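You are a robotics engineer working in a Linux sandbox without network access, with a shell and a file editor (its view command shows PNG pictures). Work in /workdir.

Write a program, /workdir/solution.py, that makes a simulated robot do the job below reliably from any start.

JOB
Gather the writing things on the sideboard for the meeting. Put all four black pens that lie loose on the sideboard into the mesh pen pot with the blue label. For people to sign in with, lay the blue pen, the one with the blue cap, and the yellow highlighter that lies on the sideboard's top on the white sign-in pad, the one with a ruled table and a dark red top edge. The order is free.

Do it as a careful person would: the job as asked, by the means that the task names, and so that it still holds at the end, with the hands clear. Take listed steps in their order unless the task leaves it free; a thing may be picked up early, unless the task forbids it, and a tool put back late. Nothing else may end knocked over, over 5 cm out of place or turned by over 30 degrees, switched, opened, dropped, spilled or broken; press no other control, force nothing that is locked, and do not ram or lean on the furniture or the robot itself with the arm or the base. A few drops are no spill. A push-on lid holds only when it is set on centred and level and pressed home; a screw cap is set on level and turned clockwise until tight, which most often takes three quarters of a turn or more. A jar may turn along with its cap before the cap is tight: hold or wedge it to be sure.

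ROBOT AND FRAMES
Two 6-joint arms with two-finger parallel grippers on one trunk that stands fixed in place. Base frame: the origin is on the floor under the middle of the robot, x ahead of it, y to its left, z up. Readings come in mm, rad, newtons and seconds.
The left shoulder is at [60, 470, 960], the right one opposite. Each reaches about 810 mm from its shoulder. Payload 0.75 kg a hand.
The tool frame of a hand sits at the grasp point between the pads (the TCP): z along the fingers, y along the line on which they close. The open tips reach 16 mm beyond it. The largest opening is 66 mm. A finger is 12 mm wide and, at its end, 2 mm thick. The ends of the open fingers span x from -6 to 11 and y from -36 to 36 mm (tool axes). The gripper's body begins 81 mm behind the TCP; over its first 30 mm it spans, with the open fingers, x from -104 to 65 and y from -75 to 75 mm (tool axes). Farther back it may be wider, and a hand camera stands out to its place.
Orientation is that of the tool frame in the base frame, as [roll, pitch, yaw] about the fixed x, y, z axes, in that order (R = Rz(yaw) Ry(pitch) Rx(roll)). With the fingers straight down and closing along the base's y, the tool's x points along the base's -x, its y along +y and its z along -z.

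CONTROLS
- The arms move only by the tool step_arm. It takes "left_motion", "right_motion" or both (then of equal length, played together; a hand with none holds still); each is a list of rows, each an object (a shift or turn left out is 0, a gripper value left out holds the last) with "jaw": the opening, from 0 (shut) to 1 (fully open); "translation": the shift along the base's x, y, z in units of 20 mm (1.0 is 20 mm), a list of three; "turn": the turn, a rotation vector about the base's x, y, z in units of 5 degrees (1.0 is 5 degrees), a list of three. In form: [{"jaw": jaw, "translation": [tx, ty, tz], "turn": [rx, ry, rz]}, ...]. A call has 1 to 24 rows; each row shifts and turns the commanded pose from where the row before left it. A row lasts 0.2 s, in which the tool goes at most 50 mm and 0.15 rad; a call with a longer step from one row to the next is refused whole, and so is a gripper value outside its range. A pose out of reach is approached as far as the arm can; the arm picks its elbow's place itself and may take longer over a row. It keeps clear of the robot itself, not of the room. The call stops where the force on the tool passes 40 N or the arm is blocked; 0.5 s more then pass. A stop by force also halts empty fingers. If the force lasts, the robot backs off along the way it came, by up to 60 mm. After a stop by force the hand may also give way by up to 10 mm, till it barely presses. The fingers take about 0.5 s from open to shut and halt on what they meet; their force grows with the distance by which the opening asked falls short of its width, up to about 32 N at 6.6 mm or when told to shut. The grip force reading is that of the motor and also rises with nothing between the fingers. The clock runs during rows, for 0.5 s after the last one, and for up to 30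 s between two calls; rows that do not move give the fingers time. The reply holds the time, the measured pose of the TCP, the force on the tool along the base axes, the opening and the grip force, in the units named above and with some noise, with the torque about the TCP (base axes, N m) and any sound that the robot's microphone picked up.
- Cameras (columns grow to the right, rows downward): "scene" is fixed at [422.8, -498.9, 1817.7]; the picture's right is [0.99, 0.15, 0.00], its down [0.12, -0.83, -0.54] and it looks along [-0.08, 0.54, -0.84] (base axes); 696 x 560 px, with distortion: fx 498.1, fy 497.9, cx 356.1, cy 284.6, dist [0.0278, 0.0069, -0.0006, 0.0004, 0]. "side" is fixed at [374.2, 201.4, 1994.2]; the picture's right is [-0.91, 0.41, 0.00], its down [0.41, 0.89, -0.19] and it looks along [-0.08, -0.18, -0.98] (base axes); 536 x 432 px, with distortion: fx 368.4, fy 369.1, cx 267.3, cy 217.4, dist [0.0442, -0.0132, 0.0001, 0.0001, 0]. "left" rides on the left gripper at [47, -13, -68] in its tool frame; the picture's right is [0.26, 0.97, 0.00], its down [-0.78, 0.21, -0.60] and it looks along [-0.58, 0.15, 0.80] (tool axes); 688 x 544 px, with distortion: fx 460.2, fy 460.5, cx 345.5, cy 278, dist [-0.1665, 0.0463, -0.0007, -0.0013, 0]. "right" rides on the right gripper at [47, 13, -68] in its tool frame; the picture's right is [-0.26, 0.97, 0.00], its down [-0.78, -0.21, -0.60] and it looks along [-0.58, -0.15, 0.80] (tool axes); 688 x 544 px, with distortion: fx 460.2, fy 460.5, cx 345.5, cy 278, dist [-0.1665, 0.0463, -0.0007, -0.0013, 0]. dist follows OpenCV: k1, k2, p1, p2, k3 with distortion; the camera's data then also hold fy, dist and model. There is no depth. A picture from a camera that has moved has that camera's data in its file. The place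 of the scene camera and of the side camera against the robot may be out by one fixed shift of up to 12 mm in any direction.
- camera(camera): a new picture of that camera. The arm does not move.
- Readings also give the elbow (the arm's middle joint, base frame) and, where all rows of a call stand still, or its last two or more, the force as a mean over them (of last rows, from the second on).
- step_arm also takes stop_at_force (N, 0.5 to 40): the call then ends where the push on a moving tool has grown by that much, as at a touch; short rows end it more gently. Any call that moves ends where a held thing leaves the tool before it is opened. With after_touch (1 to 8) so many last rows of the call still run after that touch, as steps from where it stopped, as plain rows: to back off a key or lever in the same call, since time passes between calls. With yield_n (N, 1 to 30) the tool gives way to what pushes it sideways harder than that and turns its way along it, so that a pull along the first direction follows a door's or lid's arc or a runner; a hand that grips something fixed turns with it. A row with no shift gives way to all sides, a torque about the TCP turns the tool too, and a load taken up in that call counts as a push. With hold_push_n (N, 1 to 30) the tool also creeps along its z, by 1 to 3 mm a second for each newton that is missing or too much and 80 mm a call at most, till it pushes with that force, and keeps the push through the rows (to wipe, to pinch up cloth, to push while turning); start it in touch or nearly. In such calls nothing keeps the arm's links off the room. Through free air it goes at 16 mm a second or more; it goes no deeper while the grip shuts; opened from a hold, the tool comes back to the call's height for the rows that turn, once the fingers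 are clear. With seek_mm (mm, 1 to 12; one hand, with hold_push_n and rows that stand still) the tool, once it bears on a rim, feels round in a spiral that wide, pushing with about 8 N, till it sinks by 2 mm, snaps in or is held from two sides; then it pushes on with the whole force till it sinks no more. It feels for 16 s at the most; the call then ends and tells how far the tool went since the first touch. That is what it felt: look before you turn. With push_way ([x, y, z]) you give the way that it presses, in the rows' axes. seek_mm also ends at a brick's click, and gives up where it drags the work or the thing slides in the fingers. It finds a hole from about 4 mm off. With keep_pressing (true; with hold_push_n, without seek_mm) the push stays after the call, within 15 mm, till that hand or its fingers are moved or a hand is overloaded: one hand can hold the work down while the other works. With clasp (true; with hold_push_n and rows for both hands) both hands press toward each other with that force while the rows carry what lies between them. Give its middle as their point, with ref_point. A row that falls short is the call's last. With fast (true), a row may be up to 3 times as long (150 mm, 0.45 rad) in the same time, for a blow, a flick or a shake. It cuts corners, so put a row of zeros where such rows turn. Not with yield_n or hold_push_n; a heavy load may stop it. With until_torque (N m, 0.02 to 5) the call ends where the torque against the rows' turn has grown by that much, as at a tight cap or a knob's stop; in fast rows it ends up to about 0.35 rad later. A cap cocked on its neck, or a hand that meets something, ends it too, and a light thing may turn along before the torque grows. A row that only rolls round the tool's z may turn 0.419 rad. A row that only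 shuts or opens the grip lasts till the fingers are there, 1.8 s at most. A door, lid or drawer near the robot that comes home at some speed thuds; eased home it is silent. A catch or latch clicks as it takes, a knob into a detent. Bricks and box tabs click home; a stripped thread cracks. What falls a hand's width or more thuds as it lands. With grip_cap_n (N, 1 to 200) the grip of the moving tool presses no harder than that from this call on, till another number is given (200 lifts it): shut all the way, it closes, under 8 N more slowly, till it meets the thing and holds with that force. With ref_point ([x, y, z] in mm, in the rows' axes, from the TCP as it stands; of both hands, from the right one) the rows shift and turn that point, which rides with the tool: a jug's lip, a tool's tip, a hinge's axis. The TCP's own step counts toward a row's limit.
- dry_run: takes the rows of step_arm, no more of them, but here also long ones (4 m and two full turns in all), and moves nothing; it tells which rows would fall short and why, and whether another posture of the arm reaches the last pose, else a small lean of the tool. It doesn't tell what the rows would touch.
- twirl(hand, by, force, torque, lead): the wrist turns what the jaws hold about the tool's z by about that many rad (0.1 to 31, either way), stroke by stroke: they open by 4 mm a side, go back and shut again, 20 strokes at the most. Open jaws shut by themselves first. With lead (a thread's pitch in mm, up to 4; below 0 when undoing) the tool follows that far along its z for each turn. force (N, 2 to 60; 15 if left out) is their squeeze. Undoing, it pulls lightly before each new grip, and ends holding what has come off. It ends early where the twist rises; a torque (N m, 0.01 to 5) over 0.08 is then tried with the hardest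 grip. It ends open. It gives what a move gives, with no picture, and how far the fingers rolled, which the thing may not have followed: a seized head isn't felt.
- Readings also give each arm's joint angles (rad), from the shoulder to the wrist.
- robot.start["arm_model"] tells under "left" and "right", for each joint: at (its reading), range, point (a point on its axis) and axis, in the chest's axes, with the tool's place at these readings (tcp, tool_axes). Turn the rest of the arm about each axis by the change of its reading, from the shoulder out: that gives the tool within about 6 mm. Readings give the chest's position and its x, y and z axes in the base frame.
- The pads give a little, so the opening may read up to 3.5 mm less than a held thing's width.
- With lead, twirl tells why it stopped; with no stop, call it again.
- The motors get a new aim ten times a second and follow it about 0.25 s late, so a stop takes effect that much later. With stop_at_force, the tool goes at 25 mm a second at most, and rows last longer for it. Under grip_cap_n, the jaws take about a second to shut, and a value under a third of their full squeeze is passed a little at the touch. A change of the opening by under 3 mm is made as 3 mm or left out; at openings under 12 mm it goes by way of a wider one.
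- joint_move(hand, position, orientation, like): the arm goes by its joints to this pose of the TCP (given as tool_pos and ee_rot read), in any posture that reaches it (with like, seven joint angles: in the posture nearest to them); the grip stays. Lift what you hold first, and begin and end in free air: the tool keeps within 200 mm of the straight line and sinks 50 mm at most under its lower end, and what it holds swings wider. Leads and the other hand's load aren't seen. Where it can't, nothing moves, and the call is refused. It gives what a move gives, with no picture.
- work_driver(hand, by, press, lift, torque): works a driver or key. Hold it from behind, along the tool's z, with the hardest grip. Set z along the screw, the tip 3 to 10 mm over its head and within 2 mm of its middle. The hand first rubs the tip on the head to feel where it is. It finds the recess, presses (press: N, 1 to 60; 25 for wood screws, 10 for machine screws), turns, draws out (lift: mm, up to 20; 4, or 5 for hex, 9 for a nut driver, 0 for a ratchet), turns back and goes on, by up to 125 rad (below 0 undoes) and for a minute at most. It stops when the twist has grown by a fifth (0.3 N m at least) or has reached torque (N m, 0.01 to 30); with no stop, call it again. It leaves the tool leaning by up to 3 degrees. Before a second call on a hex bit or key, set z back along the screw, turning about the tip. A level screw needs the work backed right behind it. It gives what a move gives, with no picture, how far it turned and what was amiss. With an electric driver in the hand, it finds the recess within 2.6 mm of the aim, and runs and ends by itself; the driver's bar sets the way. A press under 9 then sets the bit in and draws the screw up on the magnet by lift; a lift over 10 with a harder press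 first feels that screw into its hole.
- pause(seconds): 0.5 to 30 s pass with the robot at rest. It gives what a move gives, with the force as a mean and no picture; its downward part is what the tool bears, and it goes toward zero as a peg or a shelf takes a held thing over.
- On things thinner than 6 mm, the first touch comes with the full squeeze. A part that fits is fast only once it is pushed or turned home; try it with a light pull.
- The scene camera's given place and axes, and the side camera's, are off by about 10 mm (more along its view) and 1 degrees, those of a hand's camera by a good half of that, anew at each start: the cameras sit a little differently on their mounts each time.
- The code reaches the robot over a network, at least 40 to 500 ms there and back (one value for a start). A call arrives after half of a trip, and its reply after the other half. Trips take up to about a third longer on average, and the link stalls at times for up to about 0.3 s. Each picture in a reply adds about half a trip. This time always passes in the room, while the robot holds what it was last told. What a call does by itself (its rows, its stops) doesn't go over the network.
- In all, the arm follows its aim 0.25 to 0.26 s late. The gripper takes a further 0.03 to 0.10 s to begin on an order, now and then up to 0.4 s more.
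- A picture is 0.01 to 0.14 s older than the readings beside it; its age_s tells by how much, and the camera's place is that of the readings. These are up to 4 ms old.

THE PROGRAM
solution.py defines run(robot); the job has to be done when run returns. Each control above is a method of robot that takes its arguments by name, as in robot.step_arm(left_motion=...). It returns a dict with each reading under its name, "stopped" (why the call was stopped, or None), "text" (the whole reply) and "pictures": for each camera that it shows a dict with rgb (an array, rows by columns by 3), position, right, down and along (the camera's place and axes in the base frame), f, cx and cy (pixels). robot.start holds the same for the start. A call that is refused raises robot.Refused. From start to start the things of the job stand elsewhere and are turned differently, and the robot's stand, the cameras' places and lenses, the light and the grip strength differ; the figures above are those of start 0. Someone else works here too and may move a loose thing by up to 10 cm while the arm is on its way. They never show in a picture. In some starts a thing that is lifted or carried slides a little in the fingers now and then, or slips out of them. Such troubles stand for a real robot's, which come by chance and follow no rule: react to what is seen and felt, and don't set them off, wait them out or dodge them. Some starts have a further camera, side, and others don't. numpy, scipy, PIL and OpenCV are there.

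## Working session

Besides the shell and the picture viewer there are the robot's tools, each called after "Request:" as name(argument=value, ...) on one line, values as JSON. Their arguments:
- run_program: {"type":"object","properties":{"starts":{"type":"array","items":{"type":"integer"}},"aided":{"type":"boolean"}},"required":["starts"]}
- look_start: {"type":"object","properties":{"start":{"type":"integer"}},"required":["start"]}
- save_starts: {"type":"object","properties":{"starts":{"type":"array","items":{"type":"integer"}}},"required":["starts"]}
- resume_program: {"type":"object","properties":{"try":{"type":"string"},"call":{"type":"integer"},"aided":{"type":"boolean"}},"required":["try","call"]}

Start 0 reads:
t: 0.0
left_tool_pos: [300.5, 469.9, 1182.9]
left_ee_rot: [3.14, -0.009, 3.142]
left_contact_force: [-0.3, -0.2, 0.1]
left_ft_torque: [0.01, -0.02, -0.01]
left_opening: 65.9
left_finger_force: 0.1
left_joint angles: [0.002, -0.305, 0.0, 1.468, -0.002, 1.986, 0.002]
left_elbow: [27.1, 470.1, 1263.8]
right_tool_pos: [286.9, -208.3, 1185.6]
right_ee_rot: [-3.133, -0.006, 3.142]
right_contact_force: [-1.2, -1.1, -1.0]
right_ft_torque: [0.04, -0.05, 0.0]
right_opening: 65.9
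right_finger_force: 0.0
right_joint angles: [0.857, 0.063, 0.0, 1.063, 0.0, 2.028, 0.855]
right_elbow: [111.0, -410.8, 1256.0]
chest position: [-0.0, 0.1, 960.1]
chest axes: [[1.0, 0.0, 0.0], [0.0, 1.0, 0.0], [0.0, 0.0, 1.0]]
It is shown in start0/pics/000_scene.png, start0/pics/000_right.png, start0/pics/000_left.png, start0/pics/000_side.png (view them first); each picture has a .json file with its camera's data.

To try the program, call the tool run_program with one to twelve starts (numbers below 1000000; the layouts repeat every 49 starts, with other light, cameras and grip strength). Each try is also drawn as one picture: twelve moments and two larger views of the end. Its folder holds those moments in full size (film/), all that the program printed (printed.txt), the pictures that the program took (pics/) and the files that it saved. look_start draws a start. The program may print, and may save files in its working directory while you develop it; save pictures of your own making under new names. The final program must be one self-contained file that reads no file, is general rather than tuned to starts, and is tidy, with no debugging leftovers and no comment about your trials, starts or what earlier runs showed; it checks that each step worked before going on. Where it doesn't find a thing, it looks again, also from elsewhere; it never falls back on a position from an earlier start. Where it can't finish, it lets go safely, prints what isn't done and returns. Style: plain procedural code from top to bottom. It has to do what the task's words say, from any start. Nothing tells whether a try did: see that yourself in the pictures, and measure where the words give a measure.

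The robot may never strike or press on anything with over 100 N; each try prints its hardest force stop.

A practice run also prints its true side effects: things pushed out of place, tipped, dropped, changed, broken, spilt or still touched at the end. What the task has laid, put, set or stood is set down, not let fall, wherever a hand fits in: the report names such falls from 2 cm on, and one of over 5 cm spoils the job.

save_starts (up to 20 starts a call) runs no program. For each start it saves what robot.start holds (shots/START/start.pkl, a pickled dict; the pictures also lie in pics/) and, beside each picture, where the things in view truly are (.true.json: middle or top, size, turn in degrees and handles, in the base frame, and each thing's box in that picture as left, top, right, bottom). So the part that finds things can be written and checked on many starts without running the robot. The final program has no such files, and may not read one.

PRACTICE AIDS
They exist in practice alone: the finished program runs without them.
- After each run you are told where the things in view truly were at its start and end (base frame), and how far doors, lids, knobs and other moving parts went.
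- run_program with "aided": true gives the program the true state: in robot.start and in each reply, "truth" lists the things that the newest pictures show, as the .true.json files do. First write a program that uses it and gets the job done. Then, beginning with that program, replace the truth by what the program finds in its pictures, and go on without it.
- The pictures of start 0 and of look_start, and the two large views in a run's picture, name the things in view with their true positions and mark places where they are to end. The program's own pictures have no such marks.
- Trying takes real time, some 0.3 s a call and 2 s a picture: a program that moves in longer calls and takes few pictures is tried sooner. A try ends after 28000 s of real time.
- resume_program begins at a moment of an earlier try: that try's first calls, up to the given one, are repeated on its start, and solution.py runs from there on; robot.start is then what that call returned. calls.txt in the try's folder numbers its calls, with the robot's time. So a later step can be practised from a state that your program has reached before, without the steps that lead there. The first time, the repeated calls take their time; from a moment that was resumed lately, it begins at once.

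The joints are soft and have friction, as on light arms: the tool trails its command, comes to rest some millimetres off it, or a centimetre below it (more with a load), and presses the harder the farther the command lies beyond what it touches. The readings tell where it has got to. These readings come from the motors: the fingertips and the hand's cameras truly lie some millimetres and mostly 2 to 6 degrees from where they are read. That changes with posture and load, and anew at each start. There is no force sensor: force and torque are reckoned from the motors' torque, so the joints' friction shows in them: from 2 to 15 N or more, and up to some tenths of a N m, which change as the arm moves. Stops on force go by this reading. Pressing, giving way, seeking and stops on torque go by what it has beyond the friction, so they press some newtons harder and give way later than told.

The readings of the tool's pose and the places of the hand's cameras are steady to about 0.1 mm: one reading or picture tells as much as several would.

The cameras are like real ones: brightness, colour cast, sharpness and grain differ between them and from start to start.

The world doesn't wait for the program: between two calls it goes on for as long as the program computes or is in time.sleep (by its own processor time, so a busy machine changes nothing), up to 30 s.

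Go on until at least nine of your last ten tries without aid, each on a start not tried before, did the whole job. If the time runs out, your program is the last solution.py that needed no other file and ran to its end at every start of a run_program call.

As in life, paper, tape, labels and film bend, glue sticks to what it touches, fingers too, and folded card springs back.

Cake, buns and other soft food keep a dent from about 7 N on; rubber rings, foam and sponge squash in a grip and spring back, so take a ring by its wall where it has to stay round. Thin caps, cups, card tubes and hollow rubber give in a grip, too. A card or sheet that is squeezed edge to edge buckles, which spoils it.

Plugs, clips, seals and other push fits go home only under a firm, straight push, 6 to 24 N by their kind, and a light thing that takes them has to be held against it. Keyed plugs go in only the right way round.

```bash
cd /workdir; ls -laR . | head -50; cat start0/pics/*.json; nproc; free -g; python3 --version; python3 -c "import cv2, scipy, numpy; print(cv2.__version__, scipy.__version__, numpy.__version__)"
```

```text
.:
total 16
drwxr-xr-x  4 agent agent 4096 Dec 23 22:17 .
drwxr-xr-x 22 root  root  4096 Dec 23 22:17 ..
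drwxr-xr-x  2 agent agent 4096 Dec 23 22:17 pics
drwxr-xr-x  3 agent agent 4096 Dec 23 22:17 start0

./pics:
total 8
drwxr-xr-x 2 agent agent 4096 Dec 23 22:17 .
drwxr-xr-x 4 agent agent 4096 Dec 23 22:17 ..

./start0:
total 12
drwxr-xr-x 3 agent agent 4096 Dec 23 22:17 .
drwxr-xr-x 4 agent agent 4096 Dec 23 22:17 ..
drwxr-xr-x 2 agent agent 4096 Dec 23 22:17 pics

./start0/pics:
total 1892
drwxr-xr-x 2 agent agent   4096 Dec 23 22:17 .
drwxr-xr-x 3 agent agent   4096 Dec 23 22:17 ..
-rw-r--r-- 1 agent agent    274 Jan  1  1970 000_left.json
-rw-r--r-- 1 agent agent 473220 Jan  1  1970 000_left.png
-rw-r--r-- 1 agent agent    278 Jan  1  1970 000_right.json
-rw-r--r-- 1 agent agent 592493 Jan  1  1970 000_right.png
-rw-r--r-- 1 agent agent    273 Jan  1  1970 000_scene.json
-rw-r--r-- 1 agent agent 460265 Jan  1  1970 000_scene.png
-rw-r--r-- 1 agent agent    272 Jan  1  1970 000_side.json
-rw-r--r-- 1 agent agent 379197 Jan  1  1970 000_side.png
{"position": [252.6, 457.8, 1252.0], "right": [-0.2578, 0.9662, 0.0043], "down": [0.78, 0.2055, 0.5911], "along": [0.5702, 0.1557, -0.8066], "f": 460.2, "cx": 345.5, "cy": 278.0, "fy": 460.5, "dist": [-0.1665, 0.0463, -0.0007, -0.0013, 0], "model": "radial", "age_s": 0.028}{"position": [239.9, -195.0, 1253.5], "right": [0.2547, 0.967, -0.0082], "down": [0.7794, -0.2002, 0.5938], "along": [0.5725, -0.1576, -0.8046], "f": 460.2, "cx": 345.5, "cy": 278.0, "fy": 460.5, "dist": [-0.1665, 0.0463, -0.0007, -0.0013, 0], "model": "radial", "age_s": 0.033}{"position": [422.8, -498.9, 1817.7], "right": [0.989, 0.1481, 0.0], "down": [0.1245, -0.8312, -0.5418], "along": [-0.0802, 0.5359, -0.8405], "f": 498.1, "cx": 356.1, "cy": 284.6, "fy": 497.9, "dist": [0.0278, 0.0069, -0.0006, 0.0004, 0], "model": "radial", "age_s": 0.113}{"position": [374.2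, 201.4, 1994.2], "right": [-0.9102, 0.4142, 0.0], "down": [0.4063, 0.8929, -0.194], "along": [-0.0804, -0.1766, -0.981], "f": 368.4, "cx": 267.3, "cy": 217.4, "fy": 369.1, "dist": [0.0442, -0.0132, 0.0001, 0.0001, 0], "model": "radial", "age_s": 0.115}2
               total        used        free      shared  buff/cache   available
Mem:               3           0           3           0           0           3
Swap:              0           0           0
Python 3.13.15
4.12.0 1.16.1 2.3.5
```

View /workdir/start0/pics/000_scene.png

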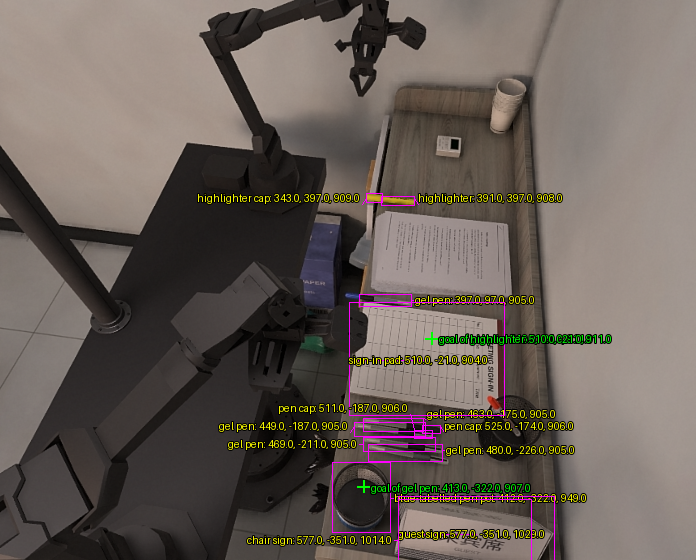

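View /workdir/start0/pics/000_right.png

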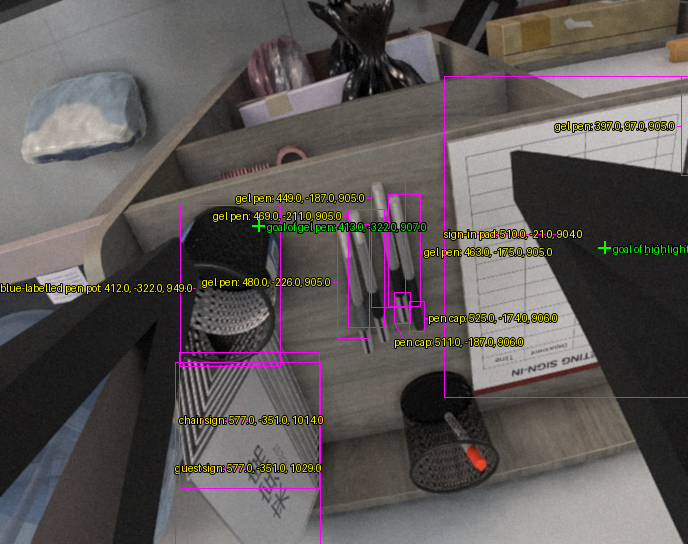

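View /workdir/start0/pics/000_left.png

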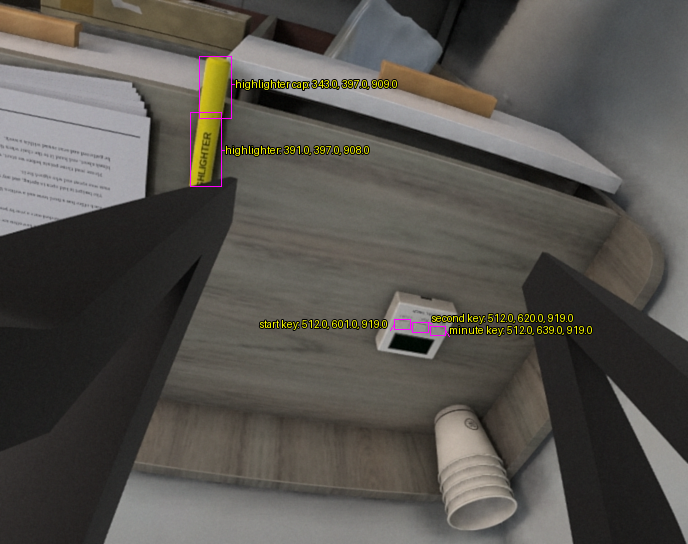

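View /workdir/start0/pics/000_side.png

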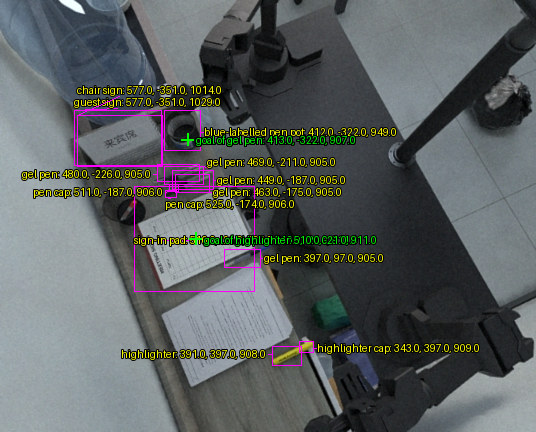

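Request:
save_starts(starts=[0,1,2,3,4,5,6,7,8,9,10,11,12,13,14,15,16,17,18,19])

```text
shots/0: start.pkl, pics/000_scene.true.json, pics/000_right.true.json, pics/000_left.true.json, pics/000_side.true.json
shots/1: start.pkl, pics/000_scene.true.json, pics/000_right.true.json, pics/000_left.true.json, pics/000_side.true.json
shots/2: start.pkl, pics/000_scene.true.json, pics/000_right.true.json, pics/000_left.true.json, pics/000_side.true.json
shots/3: start.pkl, pics/000_scene.true.json, pics/000_right.true.json, pics/000_left.true.json, pics/000_side.true.json
shots/4: start.pkl, pics/000_scene.true.json, pics/000_right.true.json, pics/000_left.true.json, pics/000_side.true.json
shots/5: start.pkl, pics/000_scene.true.json, pics/000_right.true.json, pics/000_left.true.json, pics/000_side.true.json
shots/6: start.pkl, pics/000_scene.true.json, pics/000_right.true.json, pics/000_left.true.json, pics/000_side.true.json
shots/7: start.pkl, pics/000_scene.true.json, pics/000_right.true.json, pics/000_left.true.json, pics/000_side.true.json
shots/8: start.pkl, pics/000_scene.true.json, pics/000_right.true.json, pics/000_left.true.json, pics/000_side.true.json
shots/9: start.pkl, pics/000_scene.true.json, pics/000_right.true.json, pics/000_left.true.json, pics/000_side.true.json
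shots/10: start.pkl, pics/000_scene.true.json, pics/000_right.true.json, pics/000_left.true.json, pics/000_side.true.json
shots/11: start.pkl, pics/000_scene.true.json, pics/000_right.true.json, pics/000_left.true.json, pics/000_side.true.json
shots/12: start.pkl, pics/000_scene.true.json, pics/000_right.true.json, pics/000_left.true.json, pics/000_side.true.json
shots/13: start.pkl, pics/000_scene.true.json, pics/000_right.true.json, pics/000_left.true.json, pics/000_side.true.json
shots/14: start.pkl, pics/000_scene.true.json, pics/000_right.true.json, pics/000_left.true.json, pics/000_side.true.json
shots/15: start.pkl, pics/000_scene.true.json, pics/000_right.true.json, pics/000_left.true.json, pics/000_side.true.json
shots/16: start.pkl, pics/000_scene.true.json, pics/000_right.true.json, pics/000_left.true.json, pics/000_side.true.json
shots/17: start.pkl, pics/000_scene.true.json, pics/000_right.true.json, pics/000_left.true.json, pics/000_side.true.json
shots/18: start.pkl, pics/000_scene.true.json, pics/000_right.true.json, pics/000_left.true.json, pics/000_side.true.json
shots/19: start.pkl, pics/000_scene.true.json, pics/000_right.true.json, pics/000_left.true.json, pics/000_side.true.json
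```

```bash
cd /workdir; ls shots shots/0 shots/0/pics; cat shots/0/pics/000_scene.true.json; echo; python3 -c "
import pickle
s=pickle.load(open('shots/0/start.pkl','rb'))
for k,v in s.items():
    if k=='pictures':
        for c,p in v.items(): print(c,{a:(b.shape if hasattr(b,'shape') else b) for a,b in p.items()})
    else: print(k, repr(v))
"
```

```text
shots:
0
1
10
11
12
13
14
15
16
17
18
19
2
3
4
5
6
7
8
9

shots/0:
pics
start.pkl

shots/0/pics:
000_left.json
000_left.png
000_left.true.json
000_right.json
000_right.png
000_right.true.json
000_scene.json
000_scene.png
000_scene.true.json
000_side.json
000_side.png
000_side.true.json
{"time_s": 0.0, "things": [{"name": "gel pen", "centre": [480.0, -226.0, 905.0], "size": [11.0, 10.0, 134.0], "yaw": 88.0, "tilt": 90, "foot_top_z": [900.0, 911.0], "box": [368, 444, 442, 461]}, {"name": "blue-labelled pen pot", "centre": [412.0, -322.0, 949.0], "size": [89.0, 87.0, 98.0], "yaw": 84.0, "tilt": 0, "foot_top_z": [900.0, 998.0], "box": [332, 462, 390, 532]}, {"name": "gel pen", "centre": [469.0, -211.0, 905.0], "size": [11.0, 10.0, 134.0], "yaw": 90.0, "tilt": 90, "foot_top_z": [900.0, 911.0], "box": [363, 437, 435, 451]}, {"name": "gel pen", "centre": [449.0, -187.0, 905.0], "size": [11.0, 10.0, 134.0], "yaw": 90.0, "tilt": 90, "foot_top_z": [900.0, 911.0], "box": [354, 422, 425, 436]}, {"name": "gel pen", "centre": [463.0, -175.0, 905.0], "size": [11.0, 10.0, 134.0], "yaw": 91.0, "tilt": 90, "foot_top_z": [900.0, 911.0], "box": [363, 418, 423, 431]}, {"name": "gel pen", "centre": [397.0, 97.0, 905.0], "size": [11.0, 10.0, 134.0], "yaw": -90.0, "tilt": 90, "foot_top_z": [900.0, 911.0], "box": [359, 294, 411, 306]}, {"name": "sign-in pad", "centre": [510.0, -21.0, 904.0], "size": [210.0, 297.0, 8.0], "yaw": -90.0, "tilt":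 0, "foot_top_z": [900.0, 908.0], "box": [349, 302, 504, 415]}, {"name": "highlighter", "centre": [391.0, 397.0, 908.0], "size": [16.0, 16.0, 109.0], "yaw": -90.0, "tilt": 90, "foot_top_z": [899.0, 918.0], "box": [381, 196, 414, 205]}, {"name": "highlighter cap", "centre": [343.0, 397.0, 909.0], "size": [17.0, 17.0, 39.0], "yaw": -90.0, "tilt": 90, "foot_top_z": [899.0, 918.0], "box": [366, 193, 382, 202]}, {"name": "start key", "centre": [512.0, 601.0, 919.0], "moves": "slides", "axis": [0.0, 0.0, -1.0], "now": -0.0, "shut_open": [0.0, 2.0]}, {"name": "pen cap", "centre": [511.0, -187.0, 906.0], "size": [11.0, 12.0, 32.0], "yaw": 90.0, "tilt": 90, "foot_top_z": [900.0, 913.0], "box": [414, 430, 432, 438]}, {"name": "second key", "centre": [512.0, 620.0, 919.0], "moves": "slides", "axis": [0.0, 0.0, -1.0], "now": -0.0, "shut_open": [0.0, 2.0]}, {"name": "guest sign", "centre": [577.0, -351.0, 1029.0], "size": [74.0, 197.0, 103.0], "yaw": -90.0, "tilt": 0, "foot_top_z": [978.0, 1081.0], "box": [398, 496, 554, 573]}, {"name": "pen cap", "centre": [525.0, -174.0, 906.0], "size": [11.0, 12.0, 32.0], "yaw": 91.0, "tilt": 90, "foot_top_z": [900.0, 913.0], "box": [422, 425, 440, 433]}, {"name": "chair sign", "centre": [577.0, -351.0, 1014.0], "size": [74.0, 197.0, 103.0], "yaw": -90.0, "tilt": 0, "foot_top_z": [962.0, 1065.0], "box": [398, 499, 531, 572]}, {"name": "minute key", "centre": [512.0, 639.0, 919.0], "moves": "slides", "axis": [0.0, 0.0, -1.0], "now": -0.0, "shut_open": [0.0, 2.0]}]}
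stopped None
text 't: 0.0\nleft_tool_pos: [300.5, 469.9, 1182.9]\nleft_ee_rot: [3.14, -0.009, 3.142]\nleft_contact_force: [-0.3, -0.2, 0.1]\nleft_ft_torque: [0.01, -0.02, -0.01]\nleft_opening: 65.9\nleft_finger_force: 0.1\nleft_joint angles: [0.002, -0.305, 0.0, 1.468, -0.002, 1.986, 0.002]\nleft_elbow: [27.1, 470.1, 1263.8]\nright_tool_pos: [286.9, -208.3, 1185.6]\nright_ee_rot: [-3.133, -0.006, 3.142]\nright_contact_force: [-1.2, -1.1, -1.0]\nright_ft_torque: [0.04, -0.05, 0.0]\nright_opening: 65.9\nright_finger_force: 0.0\nright_joint angles: [0.857, 0.063, 0.0, 1.063, 0.0, 2.028, 0.855]\nright_elbow: [111.0, -410.8, 1256.0]\nchest position: [-0.0, 0.1, 960.1]\nchest axes: [[1.0, 0.0, 0.0], [0.0, 1.0, 0.0], [0.0, 0.0, 1.0]]'
t 0.0
left_tool_pos [300.5, 469.9, 1182.9]
left_ee_rot [3.14, -0.009, 3.142]
left_contact_force [-0.3, -0.2, 0.1]
left_ft_torque [0.01, -0.02, -0.01]
left_opening 65.9
left_finger_force 0.1
left_joint angles [0.002, -0.305, 0.0, 1.468, -0.002, 1.986, 0.002]
left_elbow [27.1, 470.1, 1263.8]
right_tool_pos [286.9, -208.3, 1185.6]
right_ee_rot [-3.133, -0.006, 3.142]
right_contact_force [-1.2, -1.1, -1.0]
right_ft_torque [0.04, -0.05, 0.0]
right_opening 65.9
right_finger_force 0.0
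right_joint angles [0.857, 0.063, 0.0, 1.063, 0.0, 2.028, 0.855]
right_elbow [111.0, -410.8, 1256.0]
chest position [-0.0, 0.1, 960.1]
chest axes [[1.0, 0.0, 0.0], [0.0, 1.0, 0.0], [0.0, 0.0, 1.0]]
scene {'position': (3,), 'right': (3,), 'down': (3,), 'along': (3,), 'f': 498.1, 'cx': 356.1, 'cy': 284.6, 'fy': 497.9, 'dist': (5,), 'model': 'radial', 'age_s': 0.113, 'rgb': (560, 696, 3)}
right {'position': (3,), 'right': (3,), 'down': (3,), 'along': (3,), 'f': 460.2, 'cx': 345.5, 'cy': 278.0, 'fy': 460.5, 'dist': (5,), 'model': 'radial', 'age_s': 0.033, 'rgb': (544, 688, 3)}
left {'position': (3,), 'right': (3,), 'down': (3,), 'along': (3,), 'f': 460.2, 'cx': 345.5, 'cy': 278.0, 'fy': 460.5, 'dist': (5,), 'model': 'radial', 'age_s': 0.028, 'rgb': (544, 688, 3)}
side {'position': (3,), 'right': (3,), 'down': (3,), 'along': (3,), 'f': 368.4, 'cx': 267.3, 'cy': 217.4, 'fy': 369.1, 'dist': (5,), 'model': 'radial', 'age_s': 0.115, 'rgb': (432, 536, 3)}
arm_model {'left': {'at': [0.00227, -0.30491, 0.0, 1.46852, -0.0014, 1.98688, 0.00157], 'range': [[-3.05433, 3.05433], [-1.81514, 1.22173], [0.0, 0.0], [0.03491, 3.10669], [-3.05433, 3.05433], [-1.8326, 2.19911], [-3.05433, 3.05433]], 'point': [[60.0, 470.0, -48.1], [60.0, 470.0, 0.0], [60.0, 470.0, 0.0], [26.8, 470.1, 304.0], [210.4, 469.7, 383.2], [302.2, 469.4, 422.8], [301.3, 469.6, 318.1]], 'axis': [[0.0, 0.0, -1.0], [0.0023, 1.0, 0.0], [0.0, 0.0, 0.0], [0.0023, 1.0, 0.0], [-0.9183, 0.0021, -0.396], [0.0017, 1.0, 0.0014], [0.0089, -0.0014, 1.0]], 'slides': [False, False, False, False, False, False, False], 'tcp': [300.5, 469.7, 223.1], 'tool_axes': [[-1.0, -0.0007, 0.0081], [-0.0007, 1.0, 0.0014], [-0.0081, 0.0014, -1.0]]}, 'right': {'at': [0.85678, 0.06196, 0.0, 1.06238, -0.00035, 2.02755, 0.85539], 'range': [[-3.05433, 3.05433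], [-1.81514, 1.22173], [0.0, 0.0], [0.03491, 3.10669], [-3.05433, 3.05433], [-1.8326, 2.19911], [-3.05433, 3.05433]], 'point': [[60.0, -470.0, -48.0], [60.0, -470.0, 0.0], [60.0, -470.0, 0.0], [111.1, -411.0, 295.7], [229.2, -274.7, 382.1], [288.3, -206.5, 425.3], [287.6, -207.4, 320.5]], 'axis': [[0.0, 0.0, 1.0], [-0.7557, 0.6549, 0.0], [0.0, 0.0, 0.0], [-0.7557, 0.6549, 0.0], [0.5907, 0.6816, 0.4318], [-0.7556, 0.655, -0.0003], [-0.0065, -0.0079, -0.9999]], 'slides': [False, False, False, False, False, False, False], 'tcp': [287.1, -208.1, 225.5], 'tool_axes': [[-1.0, -0.0004, 0.0057], [-0.0004, 1.0, -0.0079], [-0.0057, -0.0079, -1.0]]}}
```

```bash
cd /workdir; cat > summ.py <<'EOF'
import json,sys,glob,pickle
for s in map(int,sys.argv[1:]):
    th={}
    for f in glob.glob(f'shots/{s}/pics/*.true.json'):
        for t in json.load(open(f))['things']:
            th[(t['name'],tuple(t['centre']))]=t
    st=pickle.load(open(f'shots/{s}/start.pkl','rb'))
    print('==',s,list(st['pictures']), 'L',st['left_tool_pos'],'R',st['right_tool_pos'],'scene',st['pictures']['scene']['position'], st['chest position'])
    for k,t in sorted(th.items()):
        if 'key' in k[0]: continue
        print('   ',k[0],t['centre'],t.get('size'),t.get('yaw'),t.get('tilt'),t.get('foot_top_z'), t.get('moves',''), t.get('now',''))
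EOF
python3 summ.py 0 1 2 3 4 5 6 7
```

```text
== 0 ['scene', 'right', 'left', 'side'] L [300.5, 469.9, 1182.9] R [286.9, -208.3, 1185.6] scene [ 422.8 -498.9 1817.7] [-0.0, 0.1, 960.1]
    blue-labelled pen pot [412.0, -322.0, 949.0] [89.0, 87.0, 98.0] 84.0 0 [900.0, 998.0]  
    chair sign [577.0, -351.0, 1014.0] [74.0, 197.0, 103.0] -90.0 0 [962.0, 1065.0]  
    gel pen [397.0, 97.0, 905.0] [11.0, 10.0, 134.0] -90.0 90 [900.0, 911.0]  
    gel pen [449.0, -187.0, 905.0] [11.0, 10.0, 134.0] 90.0 90 [900.0, 911.0]  
    gel pen [463.0, -175.0, 905.0] [11.0, 10.0, 134.0] 91.0 90 [900.0, 911.0]  
    gel pen [469.0, -211.0, 905.0] [11.0, 10.0, 134.0] 90.0 90 [900.0, 911.0]  
    gel pen [480.0, -226.0, 905.0] [11.0, 10.0, 134.0] 88.0 90 [900.0, 911.0]  
    guest sign [577.0, -351.0, 1029.0] [74.0, 197.0, 103.0] -90.0 0 [978.0, 1081.0]  
    highlighter [391.0, 397.0, 908.0] [16.0, 16.0, 109.0] -90.0 90 [899.0, 918.0]  
    highlighter cap [343.0, 397.0, 909.0] [17.0, 17.0, 39.0] -90.0 90 [899.0, 918.0]  
    pen cap [511.0, -187.0, 906.0] [11.0, 12.0, 32.0] 90.0 90 [900.0, 913.0]  
    pen cap [525.0, -174.0, 906.0] [11.0, 12.0, 32.0] 91.0 90 [900.0, 913.0]  
    sign-in pad [510.0, -21.0, 904.0] [210.0, 297.0, 8.0] -90.0 0 [900.0, 908.0]  
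== 1 ['scene', 'right', 'left', 'side'] L [300.8, 469.7, 1184.4] R [277.3, -220.7, 1186.2] scene [ 500.  -553.7 1795.9] [-0.1, 0.1, 960.0]
    blue-labelled pen pot [464.0, -361.0, 949.0] [89.0, 87.0, 98.0] 98.0 0 [900.0, 998.0]  
    digital timer [570.0, 570.0, 909.0] [62.0, 64.0, 19.0] -90.0 0 [900.0, 919.0]  
    gel pen [447.0, 47.0, 905.0] [11.0, 10.0, 134.0] -90.0 90 [900.0, 911.0]  
    gel pen [499.0, -237.0, 905.0] [11.0, 10.0, 134.0] 90.0 90 [900.0, 911.0]  
    gel pen [513.0, -225.0, 905.0] [11.0, 10.0, 134.0] 91.0 90 [900.0, 911.0]  
    gel pen [519.0, -261.0, 905.0] [11.0, 10.0, 134.0] 90.0 90 [900.0, 911.0]  
    gel pen [530.0, -276.0, 905.0] [11.0, 10.0, 134.0] 88.0 90 [900.0, 911.0]  
    highlighter [441.0, 347.0, 908.0] [16.0, 16.0, 109.0] -90.0 90 [899.0, 918.0]  
    highlighter cap [393.0, 347.0, 909.0] [17.0, 17.0, 39.0] -90.0 90 [899.0, 918.0]  
    pen cap [384.0, 47.0, 906.0] [11.0, 12.0, 32.0] -90.0 90 [900.0, 913.0]  
    pen cap [561.0, -237.0, 906.0] [11.0, 12.0, 32.0] 90.0 90 [900.0, 913.0]  
    pen cap [575.0, -224.0, 906.0] [11.0, 12.0, 32.0] 91.0 90 [900.0, 913.0]  
    sign-in pad [560.0, -71.0, 904.0] [210.0, 297.0, 8.0] -90.0 0 [900.0, 908.0]  
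== 2 ['scene', 'right', 'left', 'side'] L [300.2, 470.3, 1158.0] R [270.5, -229.0, 1209.9] scene [ 622.7 -551.7 1818.1] [-0.0, 0.2, 960.0]
    blue-labelled pen pot [447.0, -403.0, 949.0] [89.0, 87.0, 98.0] -99.0 0 [900.0, 998.0]  
    digital timer [570.0, 570.0, 909.0] [62.0, 64.0, 19.0] -90.0 0 [900.0, 919.0]  
    gel pen [447.0, 47.0, 905.0] [11.0, 10.0, 134.0] -90.0 90 [900.0, 911.0]  
    gel pen [499.0, -237.0, 905.0] [11.0, 10.0, 134.0] 90.0 90 [900.0, 911.0]  
    gel pen [513.0, -225.0, 905.0] [11.0, 10.0, 134.0] 91.0 90 [900.0, 911.0]  
    gel pen [519.0, -261.0, 905.0] [11.0, 10.0, 134.0] 90.0 90 [900.0, 911.0]  
    gel pen [530.0, -276.0, 905.0] [11.0, 10.0, 134.0] 88.0 90 [900.0, 911.0]  
    highlighter [441.0, 347.0, 908.0] [16.0, 16.0, 109.0] -90.0 90 [899.0, 918.0]  
    highlighter cap [393.0, 347.0, 909.0] [17.0, 17.0, 39.0] -90.0 90 [899.0, 918.0]  
    left drawer [493.0, 535.0, 788.0] None None None None slides 36.0
    pen cap [384.0, 47.0, 906.0] [11.0, 12.0, 32.0] -90.0 90 [900.0, 913.0]  
    pen cap [561.0, -237.0, 906.0] [11.0, 12.0, 32.0] 90.0 90 [900.0, 913.0]  
    sign-in pad [560.0, -71.0, 904.0] [210.0, 297.0, 8.0] -90.0 0 [900.0, 908.0]  
== 3 ['scene', 'right', 'left', 'side'] L [300.3, 469.9, 1158.6] R [274.0, -225.6, 1185.5] scene [ 438.7 -573.6 1807.4] [0.0, -0.0, 960.1]
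    blue-labelled pen pot [454.0, -394.0, 949.0] [89.0, 87.0, 98.0] 93.0 0 [900.0, 998.0]  
    digital timer [570.0, 570.0, 909.0] [62.0, 64.0, 19.0] -90.0 0 [900.0, 919.0]  
    gel pen [447.0, 47.0, 905.0] [11.0, 10.0, 134.0] -90.0 90 [900.0, 911.0]  
    gel pen [499.0, -237.0, 905.0] [11.0, 10.0, 134.0] 90.0 90 [900.0, 911.0]  
    gel pen [513.0, -225.0, 905.0] [11.0, 10.0, 134.0] 91.0 90 [900.0, 911.0]  
    gel pen [519.0, -261.0, 905.0] [11.0, 10.0, 134.0] 90.0 90 [900.0, 911.0]  
    gel pen [530.0, -276.0, 905.0] [11.0, 10.0, 134.0] 88.0 90 [900.0, 911.0]  
    highlighter [441.0, 347.0, 908.0] [16.0, 16.0, 109.0] -90.0 90 [899.0, 918.0]  
    highlighter cap [393.0, 347.0, 909.0] [17.0, 17.0, 39.0] -90.0 90 [899.0, 918.0]  
    pen cap [384.0, 47.0, 906.0] [11.0, 12.0, 32.0] -90.0 90 [900.0, 913.0]  
    pen cap [561.0, -237.0, 906.0] [11.0, 12.0, 32.0] 90.0 90 [900.0, 913.0]  
    pen cap [575.0, -224.0, 906.0] [11.0, 12.0, 32.0] 91.0 90 [900.0, 913.0]  
    sign-in pad [560.0, -71.0, 904.0] [210.0, 297.0, 8.0] -90.0 0 [900.0, 908.0]  
== 4 ['scene', 'right', 'left', 'side'] L [301.0, 469.7, 1158.3] R [189.2, -707.5, 1178.0] scene [ 391.6  537.8 1976.8] [-0.0, -0.0, 960.2]
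    blue-labelled pen pot [504.0, -427.0, 949.0] [89.0, 87.0, 98.0] -59.0 0 [900.0, 998.0]  
    digital timer [620.0, 520.0, 909.0] [62.0, 64.0, 19.0] -90.0 0 [900.0, 919.0]  
    gel pen [497.0, -3.0, 905.0] [11.0, 10.0, 134.0] -90.0 90 [900.0, 911.0]  
    gel pen [549.0, -287.0, 905.0] [11.0, 10.0, 134.0] 90.0 90 [900.0, 911.0]  
    gel pen [563.0, -275.0, 905.0] [11.0, 10.0, 134.0] 91.0 90 [900.0, 911.0]  
    gel pen [569.0, -311.0, 905.0] [11.0, 10.0, 134.0] 90.0 90 [900.0, 911.0]  
    gel pen [580.0, -326.0, 905.0] [11.0, 10.0, 134.0] 88.0 90 [900.0, 911.0]  
    highlighter [491.0, 297.0, 908.0] [16.0, 16.0, 109.0] -90.0 90 [899.0, 918.0]  
    highlighter cap [443.0, 297.0, 909.0] [17.0, 17.0, 39.0] -90.0 90 [899.0, 918.0]  
    left drawer [543.0, 484.0, 788.0] None None None None slides 36.0
    sign-in pad [610.0, -121.0, 904.0] [210.0, 297.0, 8.0] -90.0 0 [900.0, 908.0]  
== 5 ['scene', 'right', 'left', 'side'] L [300.7, 469.9, 1182.9] R [271.9, -227.4, 1186.0] scene [ 377.4 -915.1 1988.3] [0.1, 0.0, 959.9]
    blue-labelled pen pot [400.0, -412.0, 949.0] [89.0, 87.0, 98.0] -47.0 0 [900.0, 998.0]  
    digital timer [520.0, 520.0, 909.0] [62.0, 64.0, 19.0] -90.0 0 [900.0, 919.0]  
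    gel pen [397.0, -3.0, 905.0] [11.0, 10.0, 134.0] -90.0 90 [900.0, 911.0]  
    gel pen [449.0, -287.0, 905.0] [11.0, 10.0, 134.0] 90.0 90 [900.0, 911.0]  
    gel pen [463.0, -275.0, 905.0] [11.0, 10.0, 134.0] 91.0 90 [900.0, 911.0]  
    gel pen [469.0, -311.0, 905.0] [11.0, 10.0, 134.0] 90.0 90 [900.0, 911.0]  
    gel pen [480.0, -326.0, 905.0] [11.0, 10.0, 134.0] 88.0 90 [900.0, 911.0]  
    highlighter [391.0, 297.0, 908.0] [16.0, 16.0, 109.0] -90.0 90 [899.0, 918.0]  
    highlighter cap [343.0, 297.0, 909.0] [17.0, 17.0, 39.0] -90.0 90 [899.0, 918.0]  
    pen cap [334.0, -3.0, 906.0] [11.0, 12.0, 32.0] -90.0 90 [900.0, 913.0]  
    pen cap [511.0, -287.0, 906.0] [11.0, 12.0, 32.0] 90.0 90 [900.0, 913.0]  
    pen cap [614.0, -250.0, 1015.0] [11.0, 12.0, 32.0] -92.0 34 [998.0, 1032.0]  
    sign-in pad [510.0, -121.0, 904.0] [210.0, 297.0, 8.0] -90.0 0 [900.0, 908.0]  
== 6 ['scene', 'right', 'left', 'side'] L [300.3, 470.1, 1158.4] R [280.3, -217.3, 1185.6] scene [ 460.   532.4 1863.6] [0.1, -0.0, 960.1]
    blue-labelled pen pot [456.0, -403.0, 949.0] [89.0, 87.0, 98.0] 30.0 0 [900.0, 998.0]  
    digital timer [570.0, 570.0, 909.0] [62.0, 64.0, 19.0] -90.0 0 [900.0, 919.0]  
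    gel pen [447.0, 47.0, 905.0] [11.0, 10.0, 134.0] -90.0 90 [900.0, 911.0]  
    gel pen [499.0, -237.0, 905.0] [11.0, 10.0, 134.0] 90.0 90 [900.0, 911.0]  
    gel pen [513.0, -225.0, 905.0] [11.0, 10.0, 134.0] 91.0 90 [900.0, 911.0]  
    gel pen [519.0, -261.0, 905.0] [11.0, 10.0, 134.0] 90.0 90 [900.0, 911.0]  
    gel pen [530.0, -276.0, 905.0] [11.0, 10.0, 134.0] 88.0 90 [900.0, 911.0]  
    highlighter [441.0, 347.0, 908.0] [16.0, 16.0, 109.0] -90.0 90 [899.0, 918.0]  
    highlighter cap [393.0, 347.0, 909.0] [17.0, 17.0, 39.0] -90.0 90 [899.0, 918.0]  
    pen cap [384.0, 47.0, 906.0] [11.0, 12.0, 32.0] -90.0 90 [900.0, 913.0]  
    pen cap [561.0, -237.0, 906.0] [11.0, 12.0, 32.0] 90.0 90 [900.0, 913.0]  
    pen cap [575.0, -224.0, 906.0] [11.0, 12.0, 32.0] 91.0 90 [900.0, 913.0]  
    sign-in pad [560.0, -71.0, 904.0] [210.0, 297.0, 8.0] -90.0 0 [900.0, 908.0]  
== 7 ['scene', 'right', 'left', 'side'] L [301.2, 470.0, 1182.5] R [284.8, -211.1, 1186.1] scene [ 592.2  602.  1798.1] [-0.1, 0.0, 960.1]
    blue-labelled pen pot [401.0, -343.0, 949.0] [89.0, 87.0, 98.0] 50.0 0 [900.0, 998.0]  
    chair sign [577.0, -351.0, 1014.0] [74.0, 197.0, 103.0] -90.0 0 [962.0, 1065.0]  
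    gel pen [397.0, 97.0, 905.0] [11.0, 10.0, 134.0] -90.0 90 [900.0, 911.0]  
    gel pen [449.0, -187.0, 905.0] [11.0, 10.0, 134.0] 90.0 90 [900.0, 911.0]  
    gel pen [463.0, -175.0, 905.0] [11.0, 10.0, 134.0] 91.0 90 [900.0, 911.0]  
    gel pen [469.0, -211.0, 905.0] [11.0, 10.0, 134.0] 90.0 90 [900.0, 911.0]  
    gel pen [480.0, -226.0, 905.0] [11.0, 10.0, 134.0] 88.0 90 [900.0, 911.0]  
    guest sign [577.0, -351.0, 1029.0] [74.0, 197.0, 103.0] -90.0 0 [978.0, 1081.0]  
    highlighter [391.0, 397.0, 908.0] [16.0, 16.0, 109.0] -90.0 90 [899.0, 918.0]  
    highlighter cap [343.0, 397.0, 909.0] [17.0, 17.0, 39.0] -90.0 90 [899.0, 918.0]  
    pen cap [511.0, -187.0, 906.0] [11.0, 12.0, 32.0] 90.0 90 [900.0, 913.0]  
    pen cap [525.0, -174.0, 906.0] [11.0, 12.0, 32.0] 91.0 90 [900.0, 913.0]  
    pen cap [614.0, -150.0, 1015.0] [11.0, 12.0, 32.0] -92.0 34 [998.0, 1032.0]  
    sign-in pad [510.0, -21.0, 904.0] [210.0, 297.0, 8.0] -90.0 0 [900.0, 908.0]  
```

```bash
cd /workdir; mkdir -p v; cat > mont.py <<'EOF'
import sys,cv2,numpy as np,pickle
cam=sys.argv[1]; out=sys.argv[2]; ims=[]
for s in sys.argv[3:]:
    st=pickle.load(open(f'shots/{s}/start.pkl','rb'))
    im=st['pictures'][cam]['rgb'][:,:,::-1].copy()
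    im=cv2.resize(im,(696,560))
    cv2.putText(im,s,(5,25),0,0.9,(0,255,255),2)
    ims.append(im)
while len(ims)%3: ims.append(np.zeros_like(ims[0]))
cv2.imwrite(out,np.vstack([np.hstack(ims[i:i+3]) for i in range(0,len(ims),3)]))
EOF
python3 mont.py scene v/a.png 0 1 2 3 4 5
```

```text
(no output)
```

View /workdir/v/a.png

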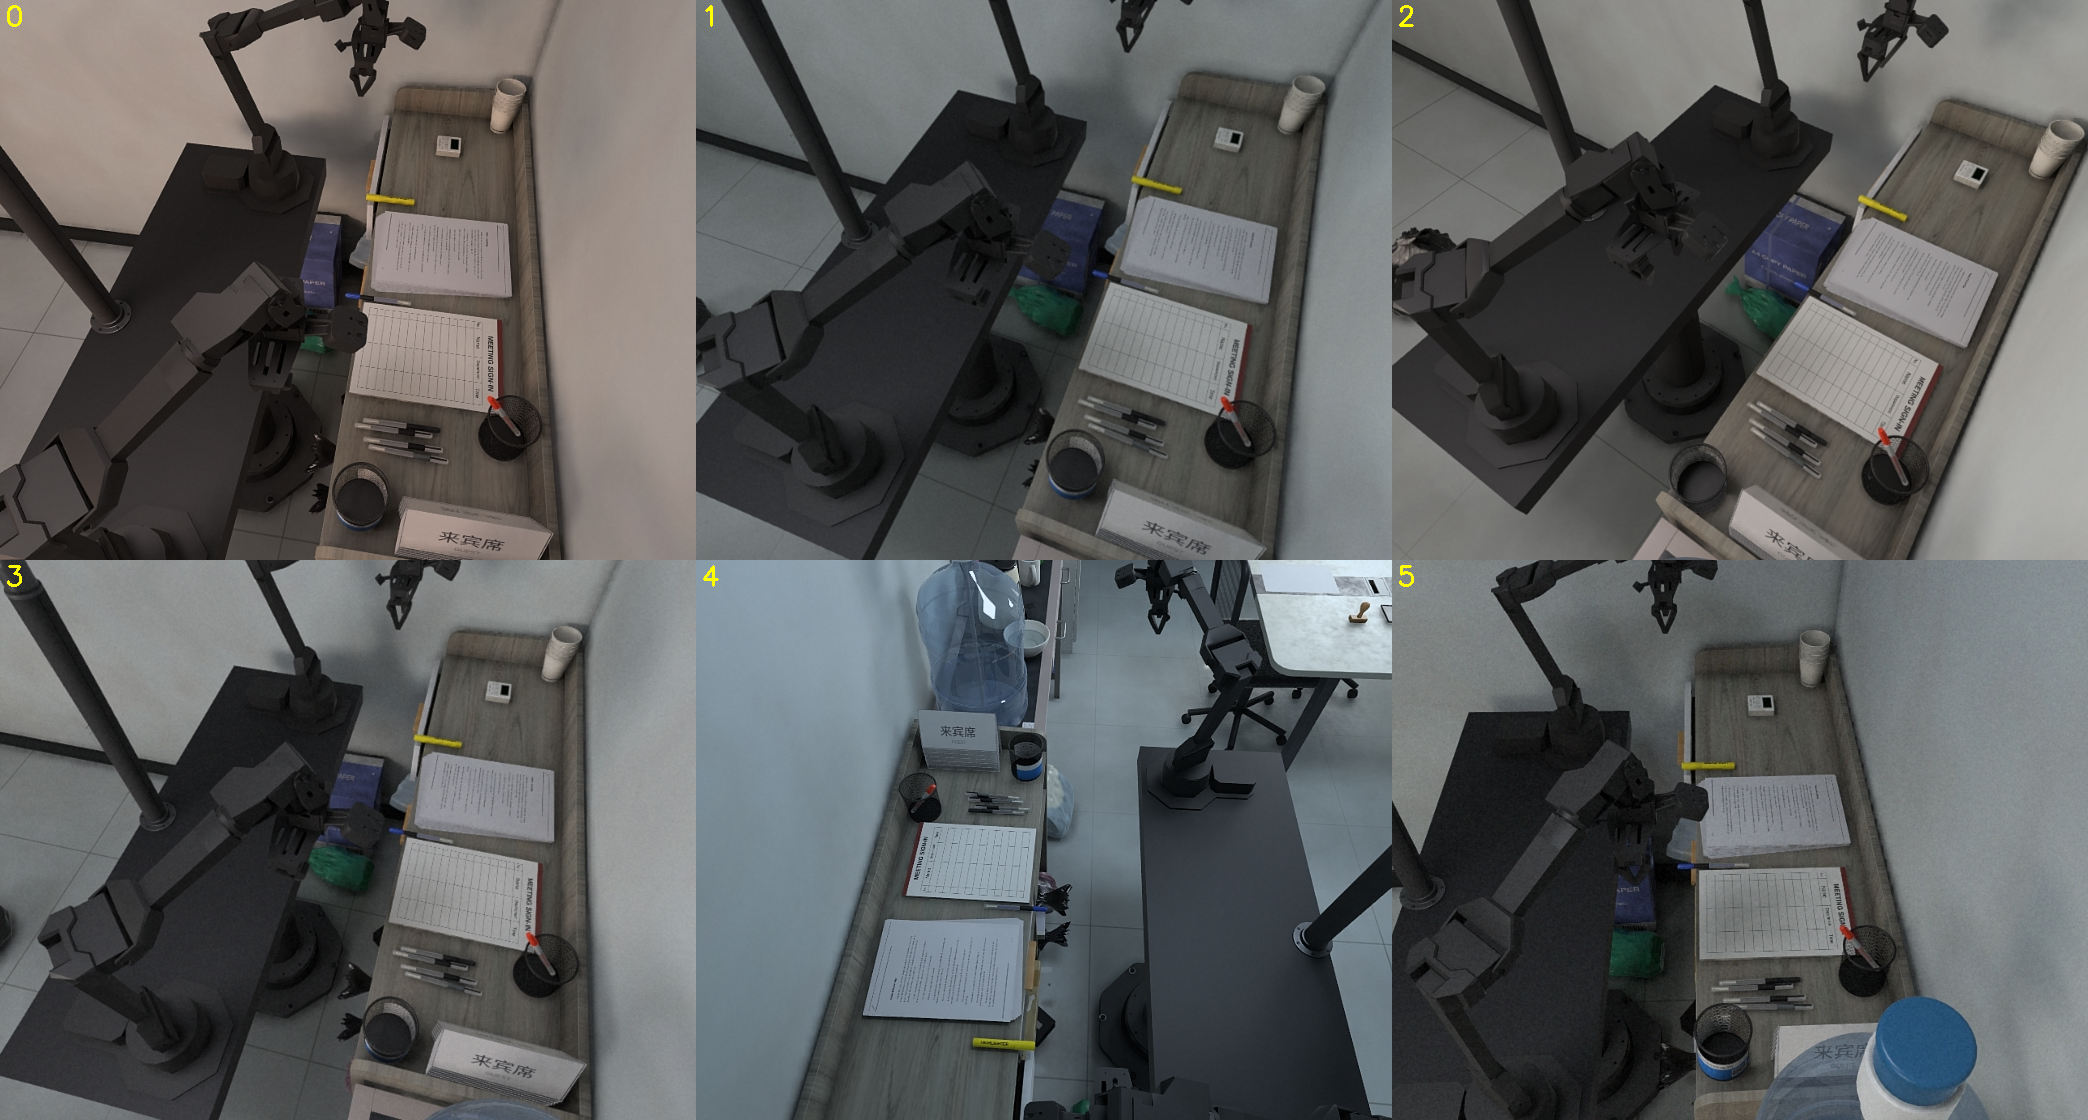

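Request:
save_starts(starts=[20,21,22,23,24,25,26,27,28,29,30,31,32,33,34,35,36,37,38,39])

```text
shots/20: start.pkl, pics/000_scene.true.json, pics/000_right.true.json, pics/000_left.true.json, pics/000_side.true.json
shots/21: start.pkl, pics/000_scene.true.json, pics/000_right.true.json, pics/000_left.true.json, pics/000_side.true.json
shots/22: start.pkl, pics/000_scene.true.json, pics/000_right.true.json, pics/000_left.true.json, pics/000_side.true.json
shots/23: start.pkl, pics/000_scene.true.json, pics/000_right.true.json, pics/000_left.true.json, pics/000_side.true.json
shots/24: start.pkl, pics/000_scene.true.json, pics/000_right.true.json, pics/000_left.true.json, pics/000_side.true.json
shots/25: start.pkl, pics/000_scene.true.json, pics/000_right.true.json, pics/000_left.true.json, pics/000_side.true.json
shots/26: start.pkl, pics/000_scene.true.json, pics/000_right.true.json, pics/000_left.true.json, pics/000_side.true.json
shots/27: start.pkl, pics/000_scene.true.json, pics/000_right.true.json, pics/000_left.true.json, pics/000_side.true.json
shots/28: start.pkl, pics/000_scene.true.json, pics/000_right.true.json, pics/000_left.true.json, pics/000_side.true.json
shots/29: start.pkl, pics/000_scene.true.json, pics/000_right.true.json, pics/000_left.true.json, pics/000_side.true.json
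shots/30: start.pkl, pics/000_scene.true.json, pics/000_right.true.json, pics/000_left.true.json, pics/000_side.true.json
shots/31: start.pkl, pics/000_scene.true.json, pics/000_right.true.json, pics/000_left.true.json, pics/000_side.true.json
shots/32: start.pkl, pics/000_scene.true.json, pics/000_right.true.json, pics/000_left.true.json, pics/000_side.true.json
shots/33: start.pkl, pics/000_scene.true.json, pics/000_right.true.json, pics/000_left.true.json, pics/000_side.true.json
shots/34: start.pkl, pics/000_scene.true.json, pics/000_right.true.json, pics/000_left.true.json, pics/000_side.true.json
shots/35: start.pkl, pics/000_scene.true.json, pics/000_right.true.json, pics/000_left.true.json, pics/000_side.true.json
shots/36: start.pkl, pics/000_scene.true.json, pics/000_right.true.json, pics/000_left.true.json, pics/000_side.true.json
shots/37: start.pkl, pics/000_scene.true.json, pics/000_right.true.json, pics/000_left.true.json, pics/000_side.true.json
shots/38: start.pkl, pics/000_scene.true.json, pics/000_right.true.json, pics/000_left.true.json, pics/000_side.true.json
shots/39: start.pkl, pics/000_scene.true.json, pics/000_right.true.json, pics/000_left.true.json, pics/000_side.true.json
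```

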